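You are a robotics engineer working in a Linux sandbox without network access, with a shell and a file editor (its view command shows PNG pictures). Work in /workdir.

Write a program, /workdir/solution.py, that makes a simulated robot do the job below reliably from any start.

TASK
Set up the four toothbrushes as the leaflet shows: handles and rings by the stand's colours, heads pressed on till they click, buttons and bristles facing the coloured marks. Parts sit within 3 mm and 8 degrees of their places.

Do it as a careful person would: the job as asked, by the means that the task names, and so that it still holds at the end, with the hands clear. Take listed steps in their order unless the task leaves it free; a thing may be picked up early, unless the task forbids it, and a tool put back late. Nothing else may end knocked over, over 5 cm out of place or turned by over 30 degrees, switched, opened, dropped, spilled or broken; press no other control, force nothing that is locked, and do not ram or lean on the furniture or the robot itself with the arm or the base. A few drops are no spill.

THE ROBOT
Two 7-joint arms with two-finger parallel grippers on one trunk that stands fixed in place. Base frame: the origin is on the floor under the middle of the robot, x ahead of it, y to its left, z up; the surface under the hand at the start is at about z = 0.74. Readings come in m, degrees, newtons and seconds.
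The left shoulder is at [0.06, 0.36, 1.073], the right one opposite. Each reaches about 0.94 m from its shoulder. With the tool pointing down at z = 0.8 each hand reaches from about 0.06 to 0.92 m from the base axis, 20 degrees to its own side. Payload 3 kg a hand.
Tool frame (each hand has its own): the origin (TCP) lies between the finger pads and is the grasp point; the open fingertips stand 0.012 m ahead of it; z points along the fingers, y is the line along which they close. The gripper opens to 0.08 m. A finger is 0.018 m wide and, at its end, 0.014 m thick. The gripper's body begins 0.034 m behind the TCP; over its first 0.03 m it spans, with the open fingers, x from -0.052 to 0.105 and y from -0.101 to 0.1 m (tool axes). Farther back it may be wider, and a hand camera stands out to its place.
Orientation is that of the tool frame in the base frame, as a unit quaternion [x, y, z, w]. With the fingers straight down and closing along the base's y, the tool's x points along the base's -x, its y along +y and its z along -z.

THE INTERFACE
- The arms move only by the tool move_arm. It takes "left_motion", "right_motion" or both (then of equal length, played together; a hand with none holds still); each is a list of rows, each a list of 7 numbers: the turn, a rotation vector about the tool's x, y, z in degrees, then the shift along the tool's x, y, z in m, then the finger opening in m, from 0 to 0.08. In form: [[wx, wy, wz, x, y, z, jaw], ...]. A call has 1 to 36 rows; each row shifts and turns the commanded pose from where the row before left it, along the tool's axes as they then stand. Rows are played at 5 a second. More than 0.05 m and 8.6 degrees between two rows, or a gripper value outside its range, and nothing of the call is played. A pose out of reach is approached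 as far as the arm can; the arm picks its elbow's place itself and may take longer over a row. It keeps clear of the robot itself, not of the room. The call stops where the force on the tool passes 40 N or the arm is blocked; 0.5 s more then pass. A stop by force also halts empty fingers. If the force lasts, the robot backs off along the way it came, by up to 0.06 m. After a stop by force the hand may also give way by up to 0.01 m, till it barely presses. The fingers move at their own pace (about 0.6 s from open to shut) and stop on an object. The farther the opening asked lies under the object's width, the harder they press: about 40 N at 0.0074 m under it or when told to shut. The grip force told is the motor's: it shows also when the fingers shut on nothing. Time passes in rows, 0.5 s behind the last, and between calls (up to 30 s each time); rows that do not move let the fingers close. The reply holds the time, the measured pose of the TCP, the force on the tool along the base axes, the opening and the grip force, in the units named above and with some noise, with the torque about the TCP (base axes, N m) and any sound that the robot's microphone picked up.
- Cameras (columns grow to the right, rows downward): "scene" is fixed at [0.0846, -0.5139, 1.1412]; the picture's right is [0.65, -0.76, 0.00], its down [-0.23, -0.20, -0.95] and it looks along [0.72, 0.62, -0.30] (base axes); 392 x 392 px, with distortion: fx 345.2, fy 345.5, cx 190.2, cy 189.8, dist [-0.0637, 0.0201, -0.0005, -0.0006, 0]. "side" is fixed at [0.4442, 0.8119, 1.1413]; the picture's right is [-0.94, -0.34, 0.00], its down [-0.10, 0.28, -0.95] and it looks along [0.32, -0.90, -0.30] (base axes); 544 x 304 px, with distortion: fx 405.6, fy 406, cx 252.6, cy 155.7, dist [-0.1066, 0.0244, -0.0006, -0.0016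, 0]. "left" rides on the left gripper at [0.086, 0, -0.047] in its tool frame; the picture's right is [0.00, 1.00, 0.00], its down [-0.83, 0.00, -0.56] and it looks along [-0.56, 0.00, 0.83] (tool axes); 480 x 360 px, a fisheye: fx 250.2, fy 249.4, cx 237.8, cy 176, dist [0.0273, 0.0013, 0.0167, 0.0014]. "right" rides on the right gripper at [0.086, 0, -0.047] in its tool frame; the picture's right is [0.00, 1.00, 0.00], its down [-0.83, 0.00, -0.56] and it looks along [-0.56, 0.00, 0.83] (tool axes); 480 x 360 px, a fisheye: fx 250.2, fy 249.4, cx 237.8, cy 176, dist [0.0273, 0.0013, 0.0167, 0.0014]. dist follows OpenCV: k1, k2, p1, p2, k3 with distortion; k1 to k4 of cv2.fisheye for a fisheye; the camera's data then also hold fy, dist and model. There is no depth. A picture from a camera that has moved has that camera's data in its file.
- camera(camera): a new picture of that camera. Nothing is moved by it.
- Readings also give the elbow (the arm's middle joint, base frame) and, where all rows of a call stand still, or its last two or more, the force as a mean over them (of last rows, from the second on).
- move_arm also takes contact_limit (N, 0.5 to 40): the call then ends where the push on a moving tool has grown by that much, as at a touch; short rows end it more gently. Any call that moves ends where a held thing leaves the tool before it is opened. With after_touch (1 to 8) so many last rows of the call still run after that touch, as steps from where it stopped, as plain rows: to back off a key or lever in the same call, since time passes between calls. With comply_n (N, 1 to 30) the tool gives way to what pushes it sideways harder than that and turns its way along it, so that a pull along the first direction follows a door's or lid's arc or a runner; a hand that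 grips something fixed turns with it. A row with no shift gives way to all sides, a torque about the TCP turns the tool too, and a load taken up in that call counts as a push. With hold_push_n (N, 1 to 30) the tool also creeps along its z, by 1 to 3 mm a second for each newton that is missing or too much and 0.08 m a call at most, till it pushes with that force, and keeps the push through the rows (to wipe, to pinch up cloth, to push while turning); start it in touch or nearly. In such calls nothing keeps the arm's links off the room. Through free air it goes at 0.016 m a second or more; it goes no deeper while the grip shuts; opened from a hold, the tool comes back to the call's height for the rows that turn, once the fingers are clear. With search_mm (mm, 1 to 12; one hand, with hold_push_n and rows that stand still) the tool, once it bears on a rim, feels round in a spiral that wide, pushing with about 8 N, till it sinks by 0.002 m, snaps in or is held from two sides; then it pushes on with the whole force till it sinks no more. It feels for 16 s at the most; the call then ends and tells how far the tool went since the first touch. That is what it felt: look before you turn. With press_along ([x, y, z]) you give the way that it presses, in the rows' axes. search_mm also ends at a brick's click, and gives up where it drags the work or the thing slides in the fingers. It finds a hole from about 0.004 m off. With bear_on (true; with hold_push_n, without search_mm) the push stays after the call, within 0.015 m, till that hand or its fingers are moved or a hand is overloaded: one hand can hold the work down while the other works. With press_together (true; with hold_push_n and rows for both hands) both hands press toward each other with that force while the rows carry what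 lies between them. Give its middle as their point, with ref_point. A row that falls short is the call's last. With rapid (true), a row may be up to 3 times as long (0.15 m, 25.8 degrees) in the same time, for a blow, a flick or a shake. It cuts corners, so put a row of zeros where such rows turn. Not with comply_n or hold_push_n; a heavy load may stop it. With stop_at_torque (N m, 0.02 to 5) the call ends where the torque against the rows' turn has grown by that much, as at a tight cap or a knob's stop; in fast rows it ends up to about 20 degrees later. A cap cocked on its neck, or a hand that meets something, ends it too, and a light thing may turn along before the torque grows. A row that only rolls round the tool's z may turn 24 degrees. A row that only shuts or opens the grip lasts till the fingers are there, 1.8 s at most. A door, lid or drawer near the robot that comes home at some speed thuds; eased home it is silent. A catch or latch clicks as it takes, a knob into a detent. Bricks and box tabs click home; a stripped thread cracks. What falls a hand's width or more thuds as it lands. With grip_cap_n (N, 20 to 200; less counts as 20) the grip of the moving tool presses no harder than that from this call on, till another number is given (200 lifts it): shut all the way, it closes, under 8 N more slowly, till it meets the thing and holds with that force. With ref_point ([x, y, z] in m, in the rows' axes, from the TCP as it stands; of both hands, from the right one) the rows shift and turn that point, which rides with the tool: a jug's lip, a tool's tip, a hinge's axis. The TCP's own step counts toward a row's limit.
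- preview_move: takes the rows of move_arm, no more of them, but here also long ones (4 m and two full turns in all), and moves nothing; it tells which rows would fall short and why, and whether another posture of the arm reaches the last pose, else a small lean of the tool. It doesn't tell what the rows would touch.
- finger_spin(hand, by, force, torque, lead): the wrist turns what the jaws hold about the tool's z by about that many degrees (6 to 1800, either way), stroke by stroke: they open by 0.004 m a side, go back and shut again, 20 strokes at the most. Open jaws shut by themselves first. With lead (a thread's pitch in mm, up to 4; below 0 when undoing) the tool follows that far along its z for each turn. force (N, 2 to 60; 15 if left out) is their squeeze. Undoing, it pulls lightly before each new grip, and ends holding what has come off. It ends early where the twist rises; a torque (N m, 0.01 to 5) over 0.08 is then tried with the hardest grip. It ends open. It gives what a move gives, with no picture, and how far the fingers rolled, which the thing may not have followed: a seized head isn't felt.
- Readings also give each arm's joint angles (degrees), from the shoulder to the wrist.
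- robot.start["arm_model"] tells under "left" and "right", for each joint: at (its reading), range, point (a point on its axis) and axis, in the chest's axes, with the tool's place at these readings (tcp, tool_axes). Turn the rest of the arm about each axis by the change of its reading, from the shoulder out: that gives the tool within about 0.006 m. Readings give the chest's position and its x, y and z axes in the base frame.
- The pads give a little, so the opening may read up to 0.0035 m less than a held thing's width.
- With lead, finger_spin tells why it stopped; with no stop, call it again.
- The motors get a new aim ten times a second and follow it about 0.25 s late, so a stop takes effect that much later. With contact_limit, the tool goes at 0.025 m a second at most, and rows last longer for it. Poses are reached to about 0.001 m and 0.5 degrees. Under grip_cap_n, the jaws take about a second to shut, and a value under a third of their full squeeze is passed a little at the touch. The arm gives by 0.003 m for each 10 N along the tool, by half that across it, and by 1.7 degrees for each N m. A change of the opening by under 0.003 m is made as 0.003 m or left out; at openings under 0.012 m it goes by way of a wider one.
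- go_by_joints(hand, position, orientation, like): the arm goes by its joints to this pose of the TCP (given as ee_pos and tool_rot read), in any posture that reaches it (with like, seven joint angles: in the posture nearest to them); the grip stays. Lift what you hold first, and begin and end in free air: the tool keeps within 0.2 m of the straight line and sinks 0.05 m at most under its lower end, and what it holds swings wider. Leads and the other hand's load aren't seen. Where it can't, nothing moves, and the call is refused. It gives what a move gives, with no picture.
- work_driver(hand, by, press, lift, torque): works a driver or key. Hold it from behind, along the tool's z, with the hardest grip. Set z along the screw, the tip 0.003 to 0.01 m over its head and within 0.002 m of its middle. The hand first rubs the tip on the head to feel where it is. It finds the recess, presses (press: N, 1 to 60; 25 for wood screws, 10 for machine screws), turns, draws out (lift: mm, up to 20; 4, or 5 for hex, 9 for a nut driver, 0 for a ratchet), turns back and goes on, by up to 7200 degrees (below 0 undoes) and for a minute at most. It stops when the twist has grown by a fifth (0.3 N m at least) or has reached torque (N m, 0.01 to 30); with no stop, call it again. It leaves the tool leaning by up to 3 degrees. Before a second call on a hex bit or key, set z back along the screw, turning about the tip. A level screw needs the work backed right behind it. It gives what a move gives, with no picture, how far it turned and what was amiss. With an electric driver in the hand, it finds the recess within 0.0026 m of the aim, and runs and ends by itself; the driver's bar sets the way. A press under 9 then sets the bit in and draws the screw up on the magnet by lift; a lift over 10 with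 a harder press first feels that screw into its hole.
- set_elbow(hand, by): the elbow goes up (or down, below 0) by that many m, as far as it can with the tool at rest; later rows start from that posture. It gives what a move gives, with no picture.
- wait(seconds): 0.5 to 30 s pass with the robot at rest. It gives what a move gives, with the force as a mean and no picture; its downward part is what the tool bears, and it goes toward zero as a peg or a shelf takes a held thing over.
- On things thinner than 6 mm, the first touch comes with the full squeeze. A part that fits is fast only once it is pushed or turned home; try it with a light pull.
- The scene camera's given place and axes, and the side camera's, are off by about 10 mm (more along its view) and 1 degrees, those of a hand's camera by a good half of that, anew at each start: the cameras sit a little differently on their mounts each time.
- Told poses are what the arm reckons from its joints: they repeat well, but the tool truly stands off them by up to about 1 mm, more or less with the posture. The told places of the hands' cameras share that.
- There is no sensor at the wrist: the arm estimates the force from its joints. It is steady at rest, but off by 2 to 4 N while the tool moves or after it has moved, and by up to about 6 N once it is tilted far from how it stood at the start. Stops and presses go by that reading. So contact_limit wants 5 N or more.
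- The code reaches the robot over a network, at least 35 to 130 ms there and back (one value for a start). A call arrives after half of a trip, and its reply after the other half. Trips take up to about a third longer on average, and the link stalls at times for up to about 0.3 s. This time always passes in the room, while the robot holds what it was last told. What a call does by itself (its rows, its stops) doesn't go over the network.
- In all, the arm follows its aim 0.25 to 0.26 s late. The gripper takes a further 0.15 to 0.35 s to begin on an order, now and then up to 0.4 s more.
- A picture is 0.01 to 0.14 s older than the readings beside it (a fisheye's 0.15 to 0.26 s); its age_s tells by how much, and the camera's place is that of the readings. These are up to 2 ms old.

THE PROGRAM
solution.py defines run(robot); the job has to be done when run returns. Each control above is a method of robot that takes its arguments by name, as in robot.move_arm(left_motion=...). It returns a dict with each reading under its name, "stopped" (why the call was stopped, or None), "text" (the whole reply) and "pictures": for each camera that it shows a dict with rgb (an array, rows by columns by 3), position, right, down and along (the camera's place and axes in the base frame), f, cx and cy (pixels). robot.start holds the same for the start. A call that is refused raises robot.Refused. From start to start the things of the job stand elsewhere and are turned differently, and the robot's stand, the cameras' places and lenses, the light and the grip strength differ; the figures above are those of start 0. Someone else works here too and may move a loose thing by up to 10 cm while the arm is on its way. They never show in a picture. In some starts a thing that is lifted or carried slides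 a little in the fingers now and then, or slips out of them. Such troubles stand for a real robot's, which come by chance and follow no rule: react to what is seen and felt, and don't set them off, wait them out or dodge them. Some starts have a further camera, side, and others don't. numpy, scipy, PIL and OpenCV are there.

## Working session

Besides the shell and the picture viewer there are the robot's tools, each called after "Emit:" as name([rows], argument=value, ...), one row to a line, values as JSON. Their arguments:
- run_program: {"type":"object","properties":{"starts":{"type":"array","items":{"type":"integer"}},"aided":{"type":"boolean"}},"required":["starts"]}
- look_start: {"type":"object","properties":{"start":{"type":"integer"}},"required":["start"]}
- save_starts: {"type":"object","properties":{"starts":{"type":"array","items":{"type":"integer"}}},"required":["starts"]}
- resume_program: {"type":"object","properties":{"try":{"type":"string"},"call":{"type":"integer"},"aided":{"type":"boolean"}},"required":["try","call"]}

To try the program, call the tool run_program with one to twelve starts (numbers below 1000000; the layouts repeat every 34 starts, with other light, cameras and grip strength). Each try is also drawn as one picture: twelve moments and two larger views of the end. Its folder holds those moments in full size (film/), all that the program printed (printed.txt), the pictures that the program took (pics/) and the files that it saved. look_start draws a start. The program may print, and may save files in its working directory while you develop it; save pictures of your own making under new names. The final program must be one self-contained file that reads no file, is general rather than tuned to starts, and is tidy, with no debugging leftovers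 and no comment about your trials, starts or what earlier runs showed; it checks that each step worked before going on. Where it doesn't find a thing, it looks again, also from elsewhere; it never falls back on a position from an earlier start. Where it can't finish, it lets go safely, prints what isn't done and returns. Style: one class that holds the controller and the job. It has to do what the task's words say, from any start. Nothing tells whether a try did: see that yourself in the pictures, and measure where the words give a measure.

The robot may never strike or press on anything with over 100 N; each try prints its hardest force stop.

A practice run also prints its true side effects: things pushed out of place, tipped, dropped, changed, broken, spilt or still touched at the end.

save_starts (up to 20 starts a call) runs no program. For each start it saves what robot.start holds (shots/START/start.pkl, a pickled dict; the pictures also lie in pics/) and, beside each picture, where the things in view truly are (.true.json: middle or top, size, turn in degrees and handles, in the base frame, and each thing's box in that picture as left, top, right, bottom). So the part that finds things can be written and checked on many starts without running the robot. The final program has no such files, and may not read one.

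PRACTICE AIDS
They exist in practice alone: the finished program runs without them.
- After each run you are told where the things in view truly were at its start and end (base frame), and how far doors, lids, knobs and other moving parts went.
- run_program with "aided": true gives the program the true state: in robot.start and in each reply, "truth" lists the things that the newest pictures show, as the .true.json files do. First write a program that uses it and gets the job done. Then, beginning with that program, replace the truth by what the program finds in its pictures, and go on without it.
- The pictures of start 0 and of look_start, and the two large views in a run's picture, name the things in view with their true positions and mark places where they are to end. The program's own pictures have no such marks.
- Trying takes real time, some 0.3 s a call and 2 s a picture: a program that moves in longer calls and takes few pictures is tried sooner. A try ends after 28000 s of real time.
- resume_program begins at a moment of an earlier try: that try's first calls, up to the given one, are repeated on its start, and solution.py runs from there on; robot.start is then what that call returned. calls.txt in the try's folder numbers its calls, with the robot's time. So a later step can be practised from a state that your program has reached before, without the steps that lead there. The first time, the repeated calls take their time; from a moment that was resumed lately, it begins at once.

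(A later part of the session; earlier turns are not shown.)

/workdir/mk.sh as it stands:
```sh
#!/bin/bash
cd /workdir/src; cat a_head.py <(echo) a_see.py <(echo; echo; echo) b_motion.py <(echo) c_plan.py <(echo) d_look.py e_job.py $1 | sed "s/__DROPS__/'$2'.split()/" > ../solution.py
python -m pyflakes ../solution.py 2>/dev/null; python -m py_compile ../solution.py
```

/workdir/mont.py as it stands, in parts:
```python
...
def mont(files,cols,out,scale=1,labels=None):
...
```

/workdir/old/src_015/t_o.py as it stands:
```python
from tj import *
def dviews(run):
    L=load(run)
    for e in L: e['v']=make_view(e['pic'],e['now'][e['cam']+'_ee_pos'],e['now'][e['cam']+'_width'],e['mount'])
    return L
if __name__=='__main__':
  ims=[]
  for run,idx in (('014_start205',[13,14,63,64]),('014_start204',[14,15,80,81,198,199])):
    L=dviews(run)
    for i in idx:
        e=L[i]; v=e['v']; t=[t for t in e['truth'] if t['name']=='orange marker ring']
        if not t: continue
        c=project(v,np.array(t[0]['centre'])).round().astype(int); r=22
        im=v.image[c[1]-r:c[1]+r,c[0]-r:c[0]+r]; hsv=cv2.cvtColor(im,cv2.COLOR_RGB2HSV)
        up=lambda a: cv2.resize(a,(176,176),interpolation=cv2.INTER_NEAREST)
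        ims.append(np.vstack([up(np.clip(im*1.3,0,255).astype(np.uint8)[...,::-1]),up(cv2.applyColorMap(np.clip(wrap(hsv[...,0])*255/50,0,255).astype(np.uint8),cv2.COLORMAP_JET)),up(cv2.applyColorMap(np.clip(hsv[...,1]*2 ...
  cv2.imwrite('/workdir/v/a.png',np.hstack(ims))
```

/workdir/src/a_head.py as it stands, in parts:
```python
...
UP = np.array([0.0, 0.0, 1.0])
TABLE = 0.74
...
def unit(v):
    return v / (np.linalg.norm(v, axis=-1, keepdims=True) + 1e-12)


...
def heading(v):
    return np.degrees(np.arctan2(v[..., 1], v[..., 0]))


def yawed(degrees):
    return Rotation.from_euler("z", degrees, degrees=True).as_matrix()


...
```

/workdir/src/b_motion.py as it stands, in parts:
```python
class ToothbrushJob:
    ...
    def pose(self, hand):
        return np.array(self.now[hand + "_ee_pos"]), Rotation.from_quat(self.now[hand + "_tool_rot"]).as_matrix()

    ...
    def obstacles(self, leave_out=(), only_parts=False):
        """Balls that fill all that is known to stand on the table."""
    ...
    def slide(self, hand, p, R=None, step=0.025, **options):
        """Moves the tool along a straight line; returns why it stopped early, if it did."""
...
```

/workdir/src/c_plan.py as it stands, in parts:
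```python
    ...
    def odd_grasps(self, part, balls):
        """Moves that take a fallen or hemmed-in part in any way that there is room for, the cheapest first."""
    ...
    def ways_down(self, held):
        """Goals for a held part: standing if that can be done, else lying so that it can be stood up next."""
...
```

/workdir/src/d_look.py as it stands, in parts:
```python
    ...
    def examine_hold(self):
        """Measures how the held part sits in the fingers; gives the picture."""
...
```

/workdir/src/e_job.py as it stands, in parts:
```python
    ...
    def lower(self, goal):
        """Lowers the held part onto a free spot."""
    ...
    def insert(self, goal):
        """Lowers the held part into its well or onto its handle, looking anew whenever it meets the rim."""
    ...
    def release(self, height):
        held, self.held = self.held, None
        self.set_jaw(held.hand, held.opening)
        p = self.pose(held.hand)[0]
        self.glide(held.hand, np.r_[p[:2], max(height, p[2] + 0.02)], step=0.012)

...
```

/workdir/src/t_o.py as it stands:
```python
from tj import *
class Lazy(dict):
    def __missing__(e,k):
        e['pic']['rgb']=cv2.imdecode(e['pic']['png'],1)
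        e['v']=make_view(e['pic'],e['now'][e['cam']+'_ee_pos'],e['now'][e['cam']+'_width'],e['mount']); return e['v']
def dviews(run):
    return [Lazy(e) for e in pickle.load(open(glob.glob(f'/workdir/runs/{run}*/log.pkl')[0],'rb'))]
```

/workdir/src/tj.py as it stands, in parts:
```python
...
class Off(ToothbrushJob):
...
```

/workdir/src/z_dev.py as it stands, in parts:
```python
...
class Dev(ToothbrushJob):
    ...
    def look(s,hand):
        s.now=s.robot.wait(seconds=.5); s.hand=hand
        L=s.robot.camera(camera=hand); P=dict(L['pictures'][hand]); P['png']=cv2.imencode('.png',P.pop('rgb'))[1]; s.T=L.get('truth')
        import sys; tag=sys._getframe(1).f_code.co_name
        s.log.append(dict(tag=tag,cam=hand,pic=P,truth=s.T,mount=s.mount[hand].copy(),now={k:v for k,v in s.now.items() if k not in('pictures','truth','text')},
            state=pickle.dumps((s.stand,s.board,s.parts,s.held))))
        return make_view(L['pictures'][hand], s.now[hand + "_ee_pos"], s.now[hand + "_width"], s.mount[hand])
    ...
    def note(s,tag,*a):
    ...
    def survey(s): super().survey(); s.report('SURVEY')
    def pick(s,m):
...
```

```bash
cd /workdir; cat > ev.sh <<'E'
#!/bin/bash
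# ev.sh run : events without the routine ones
grep -n "RESCUE\|TROUBLE\|DROP\|setdown\|letgo\|!!\|nudged\|more\|Error\|refused${2:+\\|$2}" runs/$1/dev.txt | grep -v "snap" | cut -c1-${3:-150}
E
chmod +x ev.sh; for s in 213 214 215 216; do echo == $s; ./ev.sh 017_start$s; done
```

```text
== 213
111: 389 DROP ring [0.759 -0.11 0.97]
112: 390    !! heard: thud
113: 393 TROUBLE the orange ring has slipped out of the fingers
177: 616 DROP head [0.771 -0.105 1.014]
178: 618    !! heard: thud
179: 620 TROUBLE the head for the orange handle has slipped out of the fingers
199: 693 MOVE blue head right tilt 50 az -26 h 0.0490 RESCUE open 0.058 cost 5.8 up 0.04 [0.751 -0.132 0.746]
203: 715    !! stopped in row 1 (right hand): the force on the tool passed its limit at 40 N (the readings are from after the stop); the commanded pos
206: 732   setdown [0.614 -0.069 0.741] up 1.00 cost 1.7
208: 738   letgo [0.6136 -0.0682 0.7409] up 1.00 z 0.7955 F [-2.2 -1.3 -0.5] w 0.0053
295:1071 TROUBLE the head for the blue handle is not to be seen or not to be reached
332:1256 TROUBLE the head for the blue handle is not to be seen or not to be reached
369:1445 TROUBLE the head for the blue handle is not to be seen or not to be reached
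== 214
112: 409 DROP ring [0.779 -0.1 0.882]
113: 410    !! heard: thud
114: 413 TROUBLE the pink ring has slipped out of the fingers
145: 527 TROUBLE the pink ring is not to be seen or not to be reached
163: 597 TROUBLE the pink ring is not to be seen or not to be reached
181: 671 TROUBLE the pink ring is not to be seen or not to be reached
216: 785 DROP head [0.75 -0.09 0.833]
217: 789 TROUBLE the head for the blue handle has slipped out of the fingers
259: 939    !! heard: thud
260: 939    !! stopped in row 8 (right hand): the held thing left the tool; the commanded pose is now the measured one
261: 941 TROUBLE the head for the orange handle has slipped out of the fingers
283:1027 MOVE orange head right tilt 35 az 15 h 0.0490 RESCUE open 0.058 cost 5.0 up 0.02 [0.906 -0.229 0.745]
289:1063   setdown [0.582 -0.001 0.747] up 0.00 cost 0.7
291:1069   letgo [0.5815 -0.0015 0.7485] up -0.00 z 0.7587 F [0.3 -1.1 1.1] w 0.0062
312:1164 MOVE green head right tilt -20 az 4 h 0.0350 RESCUE open 0.039 cost 3.7 up 0.04 [0.583 -0.005 0.745]
314:1175 TROUBLE the head for the green handle is not where it was
335:1263 MOVE green head right tilt -20 az 4 h 0.0350 RESCUE open 0.039 cost 3.7 up 0.03 [0.583 -0.005 0.745]
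337:1277 TROUBLE the head for the green handle is not where it was
358:1365 MOVE green head right tilt -20 az 4 h 0.0350 RESCUE open 0.039 cost 3.7 up 0.04 [0.583 -0.005 0.744]
360:1378 TROUBLE the head for the green handle is not where it was
381:1465 MOVE green head right tilt -20 az 4 h 0.0350 RESCUE open 0.039 cost 5.0 up 0.02 [0.583 -0.005 0.746]
383:1478 TROUBLE the head for the green handle is not where it was
== 215
28: 106 refused it found no way there; nothing moved
106: 376    !! stopped in row 6 (right hand): the held thing left the tool; the commanded pose is now the measured one
107: 377 TROUBLE the orange ring has slipped out of the fingers
158: 565 DROP ring [0.767 0.097 0.971]
159: 566    !! heard: thud
160: 569 TROUBLE the blue ring has slipped out of the fingers
181: 669 TROUBLE the blue ring is not to be seen or not to be reached
205: 765 TROUBLE the blue ring is not to be seen or not to be reached
230: 865 TROUBLE the blue ring is not to be seen or not to be reached
253: 941 TROUBLE the orange ring is not to be seen or not to be reached
270:1025 TROUBLE the orange ring is not to be seen or not to be reached
289:1105 TROUBLE the orange ring is not to be seen or not to be reached
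324:1240 DROP head [0.758 -0.0 1.013]
325:1242    !! heard: thud
326:1245 TROUBLE the head for the green handle has slipped out of the fingers
== 216
127: 407 DROP ring [0.816 0.185 0.972]
128: 408    !! heard: thud
129: 411 TROUBLE the blue ring has slipped out of the fingers
177: 653 TROUBLE the blue ring is not to be seen or not to be reached
213: 852 TROUBLE the blue ring is not to be seen or not to be reached
249:1054 TROUBLE the blue ring is not to be seen or not to be reached
319:1277 DROP head [0.754 -0.145 0.834]
320:1282 TROUBLE the head for the pink handle has slipped out of the fingers
```

```bash
cd /workdir; sed -n '24,30p' runs/016_start211/dev.txt | cut -c1-130; echo; sed -n '254,261p' runs/017_start214/dev.txt | cut -c1-130; echo; sed -n '114,181p' runs/017_start214/dev.txt | grep "pink ring" | cut -c1-130;  sed -n '107,253p' runs/017_start215/dev.txt | grep "orange ring\|blue ring" | cut -c1-130 | head -20;  sed -n '129,177p' runs/017_start216/dev.txt | grep "blue ring" | cut -c1-130 | tail -5; echo; sed -n '180,295p' runs/017_start213/dev.txt | grep -v "handle\|ring\|button" | cut -c1-150 | head -48
```

```text
  82 MOVE green handle left tilt 40 az -196 h 0.1330 turn 42 seat  [0.864 0.374 0.74]
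  99   16 examine sup 0.80 d [-0.1 -0.6 0.0] rot  err [-0.3 -0.6 -0.5] yaw+2 
 101   17 examine sup 0.74 d [-0.1 0.1 0.0] rot  err [-0.4 -0.5 -0.5] yaw+2 
 109   18 examine sup 0.76 d [-0.1 -0.0 0.0] rot  err [-0.6 -0.6 -0.5] yaw+2 
 112    shut z 0.8728 F [2.7 0.9 -1.7] w 0.0249 q [-26 54 27 88 -25 5 -188]
 115   19 hold sup 0.77 d [-1.6 -0.7 0.7] rot [-0.4 0.7 0.0] err [-1.0 -0.4 0.6] yaw+2 
 123 TROUBLE the green handle has slipped out of the fingers

 922   142 examine sup 0.90 d [-0.4 0.2 0.0] rot [0.0 0.0 0.6] err [-0.2 0.4 0.3] yaw+1 
 924   143 examine sup 0.80 d [-0.0 -0.1 0.0] rot [0.0 0.0 -1.7] err [-0.3 0.4 0.3] yaw-1 
 932   144 examine sup 0.87 d [0.1 -0.3 0.0] rot [0.0 0.0 1.4] err [-0.1 -0.0 0.3] yaw+1 
 933    shut z 0.8055 F [0.1 -0.3 2.0] w 0.0084 q [-32 72 52 82 -50 30 -204]
 936   145 hold sup 0.87 d [0.0 0.3 0.4] rot  err [0.1 0.4 0.2] yaw-0 
 939    !! heard: thud
 939    !! stopped in row 8 (right hand): the held thing left the tool; the commanded pose is now the measured one
 941 TROUBLE the head for the orange handle has slipped out of the fingers

 413 TROUBLE the pink ring has slipped out of the fingers
 485   79 locate pink ring 10 0.00
 485   79 locate pink ring 1 0.74 [0.779 -0.099 0.754] sup 0.74 paint 0.91 hd 0 up 1.00
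 527 TROUBLE the pink ring is not to be seen or not to be reached
 597   97 locate pink ring 12 0.72 [0.779 -0.1 0.754] sup 0.72 paint 0.91 hd 0 up 1.00
 597 TROUBLE the pink ring is not to be seen or not to be reached
 671   107 locate pink ring 12 0.79 [0.779 -0.1 0.754] sup 0.79 paint 0.89 hd 0 up 1.00
 671 TROUBLE the pink ring is not to be seen or not to be reached
 377 TROUBLE the orange ring has slipped out of the fingers
 454   69 locate blue ring 10 0.80 [0.614 -0.25 0.764] sup 0.80 paint 0.62 hd 0 up 1.00
 454   69 locate orange ring 8 0.01 [0.638 -0.208 0.764] sup 0.30 paint 0.00 hd 0 up 1.00
 454   69 locate orange ring 1 0.68 [0.64 -0.228 0.754] sup 0.68 paint 0.93 hd 0 up 1.00
 538 MOVE blue ring left tilt 30 az -5 h 0.0110 turn -10 seat  [0.614 -0.25 0.764]
 569 TROUBLE the blue ring has slipped out of the fingers
 644   99 locate orange ring 12 0.68 [0.64 -0.228 0.754] sup 0.68 paint 0.92 hd 0 up 1.00
 644   99 locate blue ring 11 0.00
 644   99 locate blue ring 1 0.00
 669   102 locate blue ring 11 0.00
 669   102 locate blue ring 1 0.72 [0.766 0.097 0.768] sup 0.72 paint 0.81 hd 0 up 1.00
 669 TROUBLE the blue ring is not to be seen or not to be reached
 742   112 locate blue ring 12 0.00
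 742   112 locate blue ring 1 0.00
 765   115 locate blue ring 11 0.00
 765   115 locate blue ring 1 0.69 [0.766 0.097 0.768] sup 0.69 paint 0.81 hd 0 up 1.00
 765   115 locate orange ring 12 0.67 [0.64 -0.228 0.754] sup 0.67 paint 0.91 hd 0 up 1.00
 765 TROUBLE the blue ring is not to be seen or not to be reached
 841   125 locate blue ring 12 0.00
 841   125 locate blue ring 1 0.00
 479   85 locate blue ring 10 0.00
 504   88 locate blue ring 10 0.00
 586   102 locate blue ring 10 0.00
 612   105 locate blue ring 10 0.00
 653 TROUBLE the blue ring is not to be seen or not to be reached

 693   114 locate blue head 4 0.84 [0.783 -0.226 0.754] sup 0.84 paint 0.84 hd 136 up 1.00
 693   114 locate green head 4 0.85 [0.762 -0.272 0.754] sup 0.85 paint 0.58 hd 171 up 1.00
 693   114 locate pink head 4 0.81 [0.741 -0.318 0.754] sup 0.81 paint 0.53 hd 156 up 1.00
 693   114 locate orange head 3 0.00
 693   114 locate orange head 36 0.29 [0.718 -0.203 0.754] sup 0.29 paint 0.25 hd 28 up 1.00
 693   114 locate orange head 5 0.95 [0.751 -0.132 0.746] sup 0.95 paint 0.67 hd 119 up 0.04
 693 SURVEY bha:[0.1 0.3 0.0]/-1 gha:[0.0 -0.7 0.0]/-1 pha:[1.2 -0.1 0.0]/0 oha:[-0.1 -1.1 0.0]/-1 bri:[0.2 0.2 -0.1]/0 gri:[0.2 -0.2 -0.6]/0 pri:[0.9
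 693 MOVE blue head right tilt 50 az -26 h 0.0490 RESCUE open 0.058 cost 5.8 up 0.04 [0.751 -0.132 0.746]
 704   115 examine sup 0.96 d [-0.1 -1.1 0.2] rot [7.6 4.2 -1.4] err [-0.1 0.9 0.7] yaw-92 TILT 90 
 706   116 examine sup 0.94 d [0.0 0.4 -0.2] rot [-0.2 -0.3 0.4] err [-0.0 1.1 0.4] yaw-92 TILT 90 
 712   117 examine sup 0.96 d [0.1 -0.0 0.3] rot [-0.5 -1.5 -0.1] err [0.0 1.2 0.0] yaw-92 TILT 90 
 715    !! stopped in row 1 (right hand): the force on the tool passed its limit at 40 N (the readings are from after the stop); the commanded pose is
 715    shut z 0.7613 F [-2.1 -1.4 4.2] w 0.0059 q [73 73 -53 111 3 -3 -101]
 717   118 hold sup 0.92 d [6.6 1.7 1.6] rot [0.1 -2.6 5.5] err [-1.0 0.4 0.1] yaw-106 TILT 90 
 732   setdown [0.614 -0.069 0.741] up 1.00 cost 1.7
 733   119 hold sup 0.87 d [-0.5 -2.2 -0.3] rot [-2.4 0.4 -1.1] err [-0.2 0.6 0.4] yaw+2 TILT 5 
 738   letgo [0.6136 -0.0682 0.7409] up 1.00 z 0.7955 F [-2.2 -1.3 -0.5] w 0.0053
 811   129 locate green head 4 0.84 [0.783 -0.226 0.754] sup 0.84 paint 0.80 hd 136 up 1.00
 811   129 locate pink head 4 0.83 [0.762 -0.272 0.754] sup 0.83 paint 0.57 hd 170 up 1.00
 811   129 locate orange head 4 0.80 [0.741 -0.318 0.754] sup 0.80 paint 0.58 hd 156 up 1.00
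 811   129 locate blue head 3 0.00
 824   132 locate blue head 3 0.00
 906   146 locate green head 4 0.85 [0.783 -0.226 0.754] sup 0.85 paint 0.81 hd 135 up 1.00
 906   146 locate pink head 4 0.81 [0.762 -0.272 0.754] sup 0.81 paint 0.55 hd 170 up 1.00
 906   146 locate orange head 4 0.79 [0.741 -0.318 0.754] sup 0.79 paint 0.56 hd 155 up 1.00
 906   146 locate blue head 3 0.00
 921   149 locate blue head 3 0.00
 921 SURVEY bha:[-0.2 0.4 0.0]/-0 gha:[-0.3 -0.6 0.0]/-1 pha:[1.0 0.1 0.0]/-0 oha:[-0.1 -1.0 0.0]/-1 bri:[0.1 -0.1 0.2]/0 gri:[0.2 -0.4 -0.1]/0 pri:[0
 921 MOVE orange head right tilt 30 az 10 h 0.0510 turn 25 seat  [0.741 -0.318 0.754]
 927   150 examine sup 0.89 d [0.1 -0.1 0.0] rot  err [0.8 0.8 0.3] yaw-0 
 930   151 examine sup 0.84 d [-0.5 -0.0 0.0] rot  err [0.4 0.8 0.3] yaw-0 
 937   152 examine sup 0.79 d [-0.4 0.0 0.0] rot [0.0 0.0 1.2] err [-0.0 0.8 0.3] yaw+1 
 938    shut z 0.8061 F [1.2 -2.0 -1.1] w 0.0081 q [-4 41 6 115 -7 -6 -183]
 941   153 hold sup 0.85 d [0.4 0.4 0.6] rot  err [0.3 0.2 1.0] yaw+1 
 945   154 hold sup 0.88 d [0.0 -0.0 0.1] rot  err [0.3 0.8 1.5] yaw+1 
 945   154 host sup 0.86 d [0.9 0.6 -1.1] rot  err [0.8 1.2 0.0] 
 945   154 host sup 0.53 d [0.5 0.4 0.0] rot  err [-0.1 1.1 0.5] yaw-1 
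 947   155 hold sup 0.88 d [0.2 0.1 0.0] rot  err [-0.2 1.0 1.2] yaw+1 
 953    down [0.0 0.0 0.0] 11.6 z 0.9669 F [1.2 -3.1 -2.0] w 0.0081 q [15 39 11 89 -2 23 -191]
 954   156 hold sup 0.86 d [-0.0 -0.2 -0.1] rot  err [0.2 0.6 1.2] yaw+1 
 957    press 14 z 0.9608 F [-0.3 -1.4 14.3] w 0.0081
 959    !! heard: snap
 959    press 20 z 0.9562 F [0.1 -1.5 20.4] w 0.0081
 962    eased z 0.9563 F [0.4 -0.9 4.1] w 0.0081
 967   157 examine sup 0.84 d [1.1 0.5 0.0] rot [0.0 0.0 -2.3] err [0.3 0.8 0.3] yaw-0 
 967 MOVE green head right tilt 30 az -55 h 0.0510 turn 45 seat  [0.783 -0.226 0.754]
 975   158 examine sup 0.90 d [0.2 -0.6 0.0] rot  err [0.7 0.3 0.3] yaw+1 
 978   159 examine sup 0.80 d [-0.6 0.3 0.0] rot [0.0 0.0 0.4] err [0.1 0.6 0.3] yaw+1 
```

```bash
cd /workdir; sed -n '284,291p;310,314p' runs/017_start214/dev.txt | cut -c1-150; python - <<'E'
import sys; sys.path.insert(0,'src')
from t_o import *
import re
ims=[];lab=[]
for run,idx in (('017_start214',[int(l.split()[1]) for l in open('runs/017_start214/dev.txt').readlines()[312:313]]),('017_start213',[117,118,119,130,131])):
    L=dviews(run)
    for i in idx: L[i]['v']; ims.append(L[i]['pic']['rgb'][...,::-1].copy()); lab.append(f'{run[-3:]} {i}')
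mont(ims,3,'v/a.png',1.0,labels=lab)
E
cat > src/z_exp.py <<'E'

def exp(s):
    s.survey(); s.now=s.robot.wait(seconds=.5)
    trials=[(3,0,1),(-3,0,1),(0,3,1),(5,0,0),(-5,0,0),(0,5,0),(4,0,1),(-5,0,1),(0,5,1),(7,0,0),(-7,0,0),(6,0,1)]
    heads=[p for p in s.parts if p.kind=='head']
    for fw,lat,pre in trials:
        if not heads: break
        part=heads[0]; balls=s.obstacles([part])
        m=[m for m in s.odd_grasps(part,balls) if m.height>.04 and m.R[2,0]>.4][0]; s.note('move',m); s.pick(m)
        g=next(s.ways_down(s.held)); g.axes=g.axes@Rotation.from_rotvec([lat,fw,0],degrees=True).as_matrix()
        s.lower(g); h=m.hand; s.now=s.robot.wait(seconds=.5); F=s.now[h+'_force']
        if not pre: s.slide(h,s.pose(h)[0]+.0003*max(0,F[2])*UP+.0005*UP)
        s.look(h); t0=min([t for t in s.T if t['name']=='brush head'],key=lambda t:np.linalg.norm(t['centre']-g.foot))
        p,R=s.pose(h); part.foot=np.r_[(p+R@s.held.foot)[:2],TABLE]; part.axes=yawed(heading(g.axes[:,0]))
        s.release(.86); s.look(h); t=min([t for t in s.T if t['name']=='brush head'],key=lambda t:np.linalg.norm(t['centre']-g.foot))
        print('fw',fw,'lat',lat,'pre',pre,'F',F,'tilt',t0['tilt'],'foot',t0['foot_top_z'][0],'->',t['tilt'])
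        if t['tilt']>20: part.foot=np.array(t['centre']); heads.pop(0)
Dev.work=exp
E
./mk.sh "z_dev.py z_exp.py"
```

```text
1037   159 examine sup 0.94 d [-0.1 -0.1 0.9] rot  err [-0.1 0.1 -0.3] yaw-92 TILT 90 
1040   160 examine sup 0.95 d [-0.3 0.1 0.7] rot [0.7 2.0 -0.4] err [-0.1 0.1 0.3] yaw-93 TILT 90 
1047   161 examine sup 0.82 d [0.1 0.3 0.7] rot [-1.1 -1.0 -0.0] err [-0.0 0.4 0.6] yaw-93 TILT 90 
1049    shut z 0.7582 F [-1.7 -1.4 7.7] w 0.0066 q [9 87 5 35 -4 23 -184]
1052   162 hold sup 0.91 d [-2.7 -2.0 1.7] rot [-1.3 1.6 1.6] err [-0.5 0.2 0.9] yaw-118 TILT 92 
1063   setdown [0.582 -0.001 0.747] up 0.00 cost 0.7
1064   163 hold sup 0.75 d [-1.6 3.1 -0.8] rot [-1.6 0.0 -2.4] err [-2.4 1.7 0.4] yaw-101 TILT 91 
1069   letgo [0.5815 -0.0015 0.7485] up -0.00 z 0.7587 F [0.3 -1.1 1.1] w 0.0062
1164   176 locate orange head 5 0.94 [0.583 -0.005 0.745] sup 0.94 paint 0.87 hd -115 up 0.04
1164 SURVEY bha:[0.7 1.3 0.0]/-0 gha:[-0.3 0.3 0.0]/-1 pha:[-0.2 -0.4 0.0]/-0 oha:[0.1 0.7 0.0]/-1 bri:[0.4 -0.4 1.2]/-0 gri:[0.1 0.1 0.1]/-0 ori:[-0.
1164 MOVE green head right tilt -20 az 4 h 0.0350 RESCUE open 0.039 cost 3.7 up 0.04 [0.583 -0.005 0.745]
1175   177 examine NO FIT
1175 TROUBLE the head for the green handle is not where it was
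```

View /workdir/v/a.png

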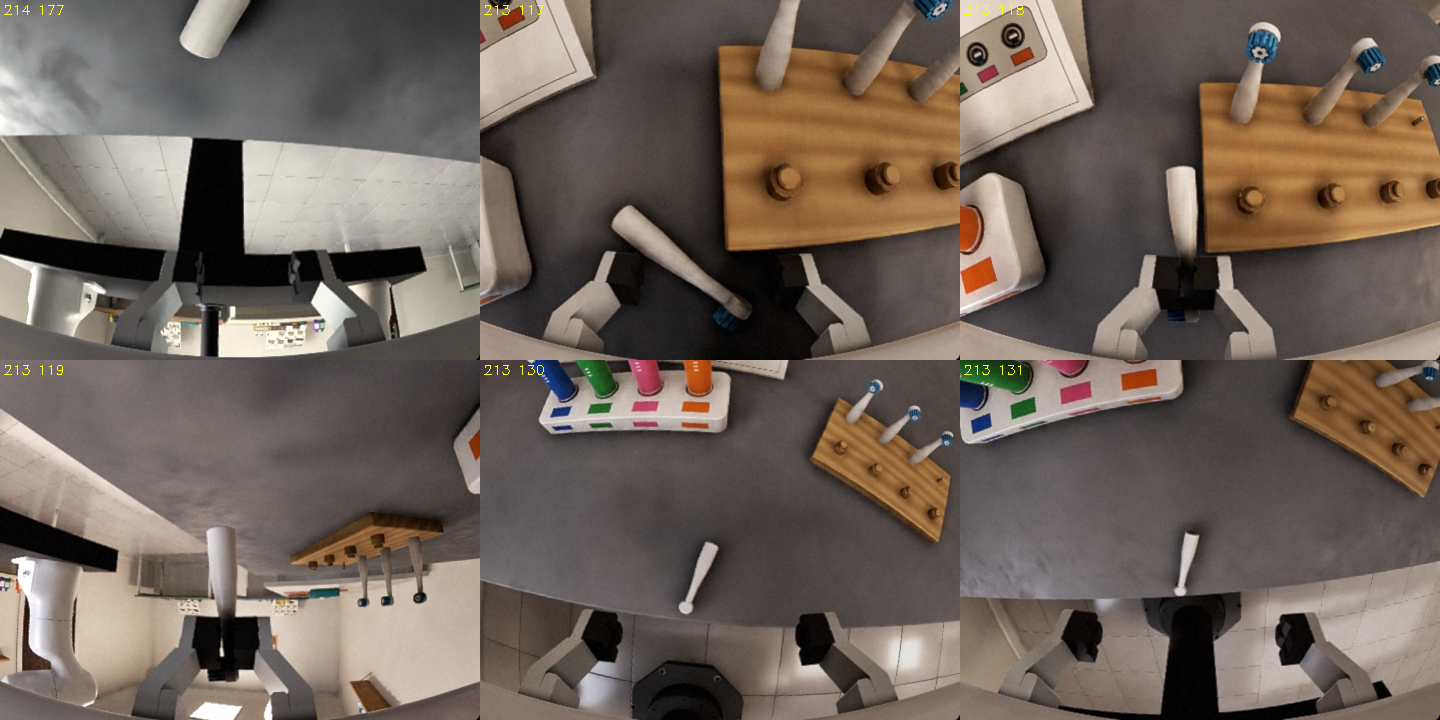

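Emit:
run_program(starts=[213], aided=true)

```text
start 213: the program ran to its end; ended at 372 s after 324 calls; force stops 0; side effects: tb head is still touched; picture: runs/018_start213/film.png
truly, at the start (base frame, m): blue toothbrush handle middle [0.705, 0.22, 0.828], turned -40.0 degrees; blue marker ring middle [0.69, -0.295, 0.768], turned -115.0 degrees; green toothbrush handle middle [0.736, 0.329, 0.828], turned -108.0 degrees; green marker ring middle [0.731, -0.204, 0.768], turned -115.0 degrees; pink toothbrush handle middle [0.611, 0.304, 0.828], turned -80.0 degrees; pink marker ring middle [0.669, -0.341, 0.768], turned -115.0 degrees; orange toothbrush handle middle [0.794, 0.229, 0.828], turned -115.0 degrees; orange marker ring middle [0.71, -0.25, 0.768], turned -115.0 degrees; brush head middle [0.781, -0.226, 0.79], turned -135.0 degrees; brush head middle [0.76, -0.273, 0.79], turned -100.0 degrees; brush head middle [0.739, -0.318, 0.79], turned -115.0 degrees; brush head middle [0.718, -0.364, 0.79], turned -85.0 degrees; brush head board middle [0.725, -0.284, 0.754], turned -115.0 degrees; toothbrush charging stand middle [0.778, 0.05, 0.755], turned -90.0 degrees; leaflet middle [0.964, 0.054, 0.873], turned -97.0 degrees
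truly, at the end (base frame, m): blue toothbrush handle middle [0.705, 0.22, 0.828], turned -40.0 degrees; blue marker ring middle [0.69, -0.295, 0.768], turned -115.0 degrees; green toothbrush handle middle [0.736, 0.329, 0.828], turned -108.0 degrees; green marker ring middle [0.731, -0.204, 0.768], turned -115.0 degrees; pink toothbrush handle middle [0.611, 0.304, 0.828], turned -80.0 degrees; pink marker ring middle [0.669, -0.341, 0.768], turned -115.0 degrees; orange toothbrush handle middle [0.794, 0.229, 0.828], turned -115.0 degrees; orange marker ring middle [0.71, -0.25, 0.768], turned -115.0 degrees; brush head middle [0.781, -0.226, 0.79], turned -135.0 degrees; brush head middle [0.615, 0.052, 0.805], turned -129.0 degrees; brush head middle [0.739, -0.318, 0.79], turned -115.0 degrees; brush head middle [0.61, -0.019, 0.747], turned -150.0 degrees; toothbrush charging stand middle [0.778, 0.05, 0.755], turned -90.0 degrees; leaflet middle [0.964, 0.054, 0.873], turned -97.0 degrees; brush head board middle [0.725, -0.284, 0.754], turned -115.0 degrees
fw 3 lat 0 pre 1 F [0.2, -1.3, -0.5] tilt 2 foot 0.74 -> 0
fw -3 lat 0 pre 1 F [0.0, -1.3, 1.3] tilt 3 foot 0.74 -> 0
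fw 0 lat 3 pre 1 F [0.1, -0.7, 1.3] tilt 3 foot 0.74 -> 0
fw 5 lat 0 pre 0 F [-1.5, 0.5, 2.9] tilt 4 foot 0.741 -> 0
fw -5 lat 0 pre 0 F [0.4, -0.5, 0.5] tilt 4 foot 0.741 -> 0
fw 0 lat 5 pre 0 F [-0.4, -1.5, -2.7] tilt 4 foot 0.74 -> 90
fw 4 lat 0 pre 1 F [-0.3, -2.0, -1.5] tilt 2 foot 0.74 -> 0
CRASH
moves 8 []
```

```bash
cd /workdir; tail -4 runs/018_start213/dev.txt | cut -c1-150; cd src; cat > t_hh.py <<'E'
from t_o import *
L=dviews(sys.argv[1])
for i in eval(sys.argv[2]):
  e=L[i]; out=[]
  for d in (0,-5,5):
    J=Off(); J.stand,J.board,J.parts,J.held=pickle.loads(e['state']); J.now=dict(e['now'],text=''); J.look=lambda h:e['v']
    T=Rotation.from_euler('y',d,degrees=True).as_matrix(); J.held.foot=T@J.held.foot; J.held.axes=T@J.held.axes
    p=J.held.part; o=[]
    for k in range(3):
        J.examine_hold(); o.append('%.1f/%.1f'%tuple(np.degrees(np.arcsin([p.axes[:,2]@unit(np.cross(UP,e['v'].R[:,1])),p.axes[:,2]@e['v'].R[:,1]]))))
    out.append(' '.join(o))
  t=min([t for t in e['truth'] if t['name']=='brush head'],key=lambda t:np.linalg.norm(t['centre']-p.foot))
  print(i,' | '.join(out),'truth',t['tilt'])
E
timeout 200 python t_hh.py 017_start213 '[119]'; grep "hold" ../runs/018_start213/dev.txt | awk '{print $2}' | head -8 | tr '\n' ','; timeout 200 python t_hh.py 018_start213 "[$(grep hold ../runs/018_start213/dev.txt | awk '{print $2}' | head -6 | tr '\n' ',')]"
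```

```text
  File "solution.py" line 1403 in hover
    raise NoWay("there is no room above a place")
<run_path>.NoWay: there is no room above a place

119 2.4/5.3 2.9/5.3 3.2/5.3 | 3.3/5.4 3.5/5.4 3.6/5.3 | 1.2/5.3 2.2/5.3 2.6/5.3 truth 5
19,20,26,27,33,34,40,41,19 0.0/-0.3 0.1/-0.2 0.1/-0.2 | 0.0/-0.2 0.1/-0.2 0.1/-0.2 | -0.0/-0.3 0.1/-0.2 0.1/-0.2 truth 0
20 2.7/-0.2 2.8/-0.2 2.8/-0.2 | 2.8/-0.2 2.8/-0.2 2.8/-0.2 | 2.7/-0.2 2.8/-0.2 2.8/-0.2 truth 3
26 0.0/0.4 0.0/0.5 -0.0/0.6 | 0.0/0.4 -0.0/0.5 -0.0/0.6 | 0.0/0.4 0.0/0.6 -0.0/0.7 truth 0
27 -2.2/0.6 -2.2/0.7 -2.2/0.6 | -2.2/0.6 -2.2/0.7 -2.2/0.6 | -2.2/0.6 -2.2/0.7 -2.2/0.6 truth 3
33 0.1/0.1 0.1/0.3 0.1/0.5 | 0.1/0.4 0.1/0.5 0.1/0.5 | 0.2/0.1 0.1/0.4 0.1/0.5 truth 0
34 1.8/0.4 1.7/0.6 1.7/0.7 | 1.7/0.5 1.7/0.6 1.7/0.7 | 1.8/0.3 1.7/0.6 1.7/0.7 truth 3
```

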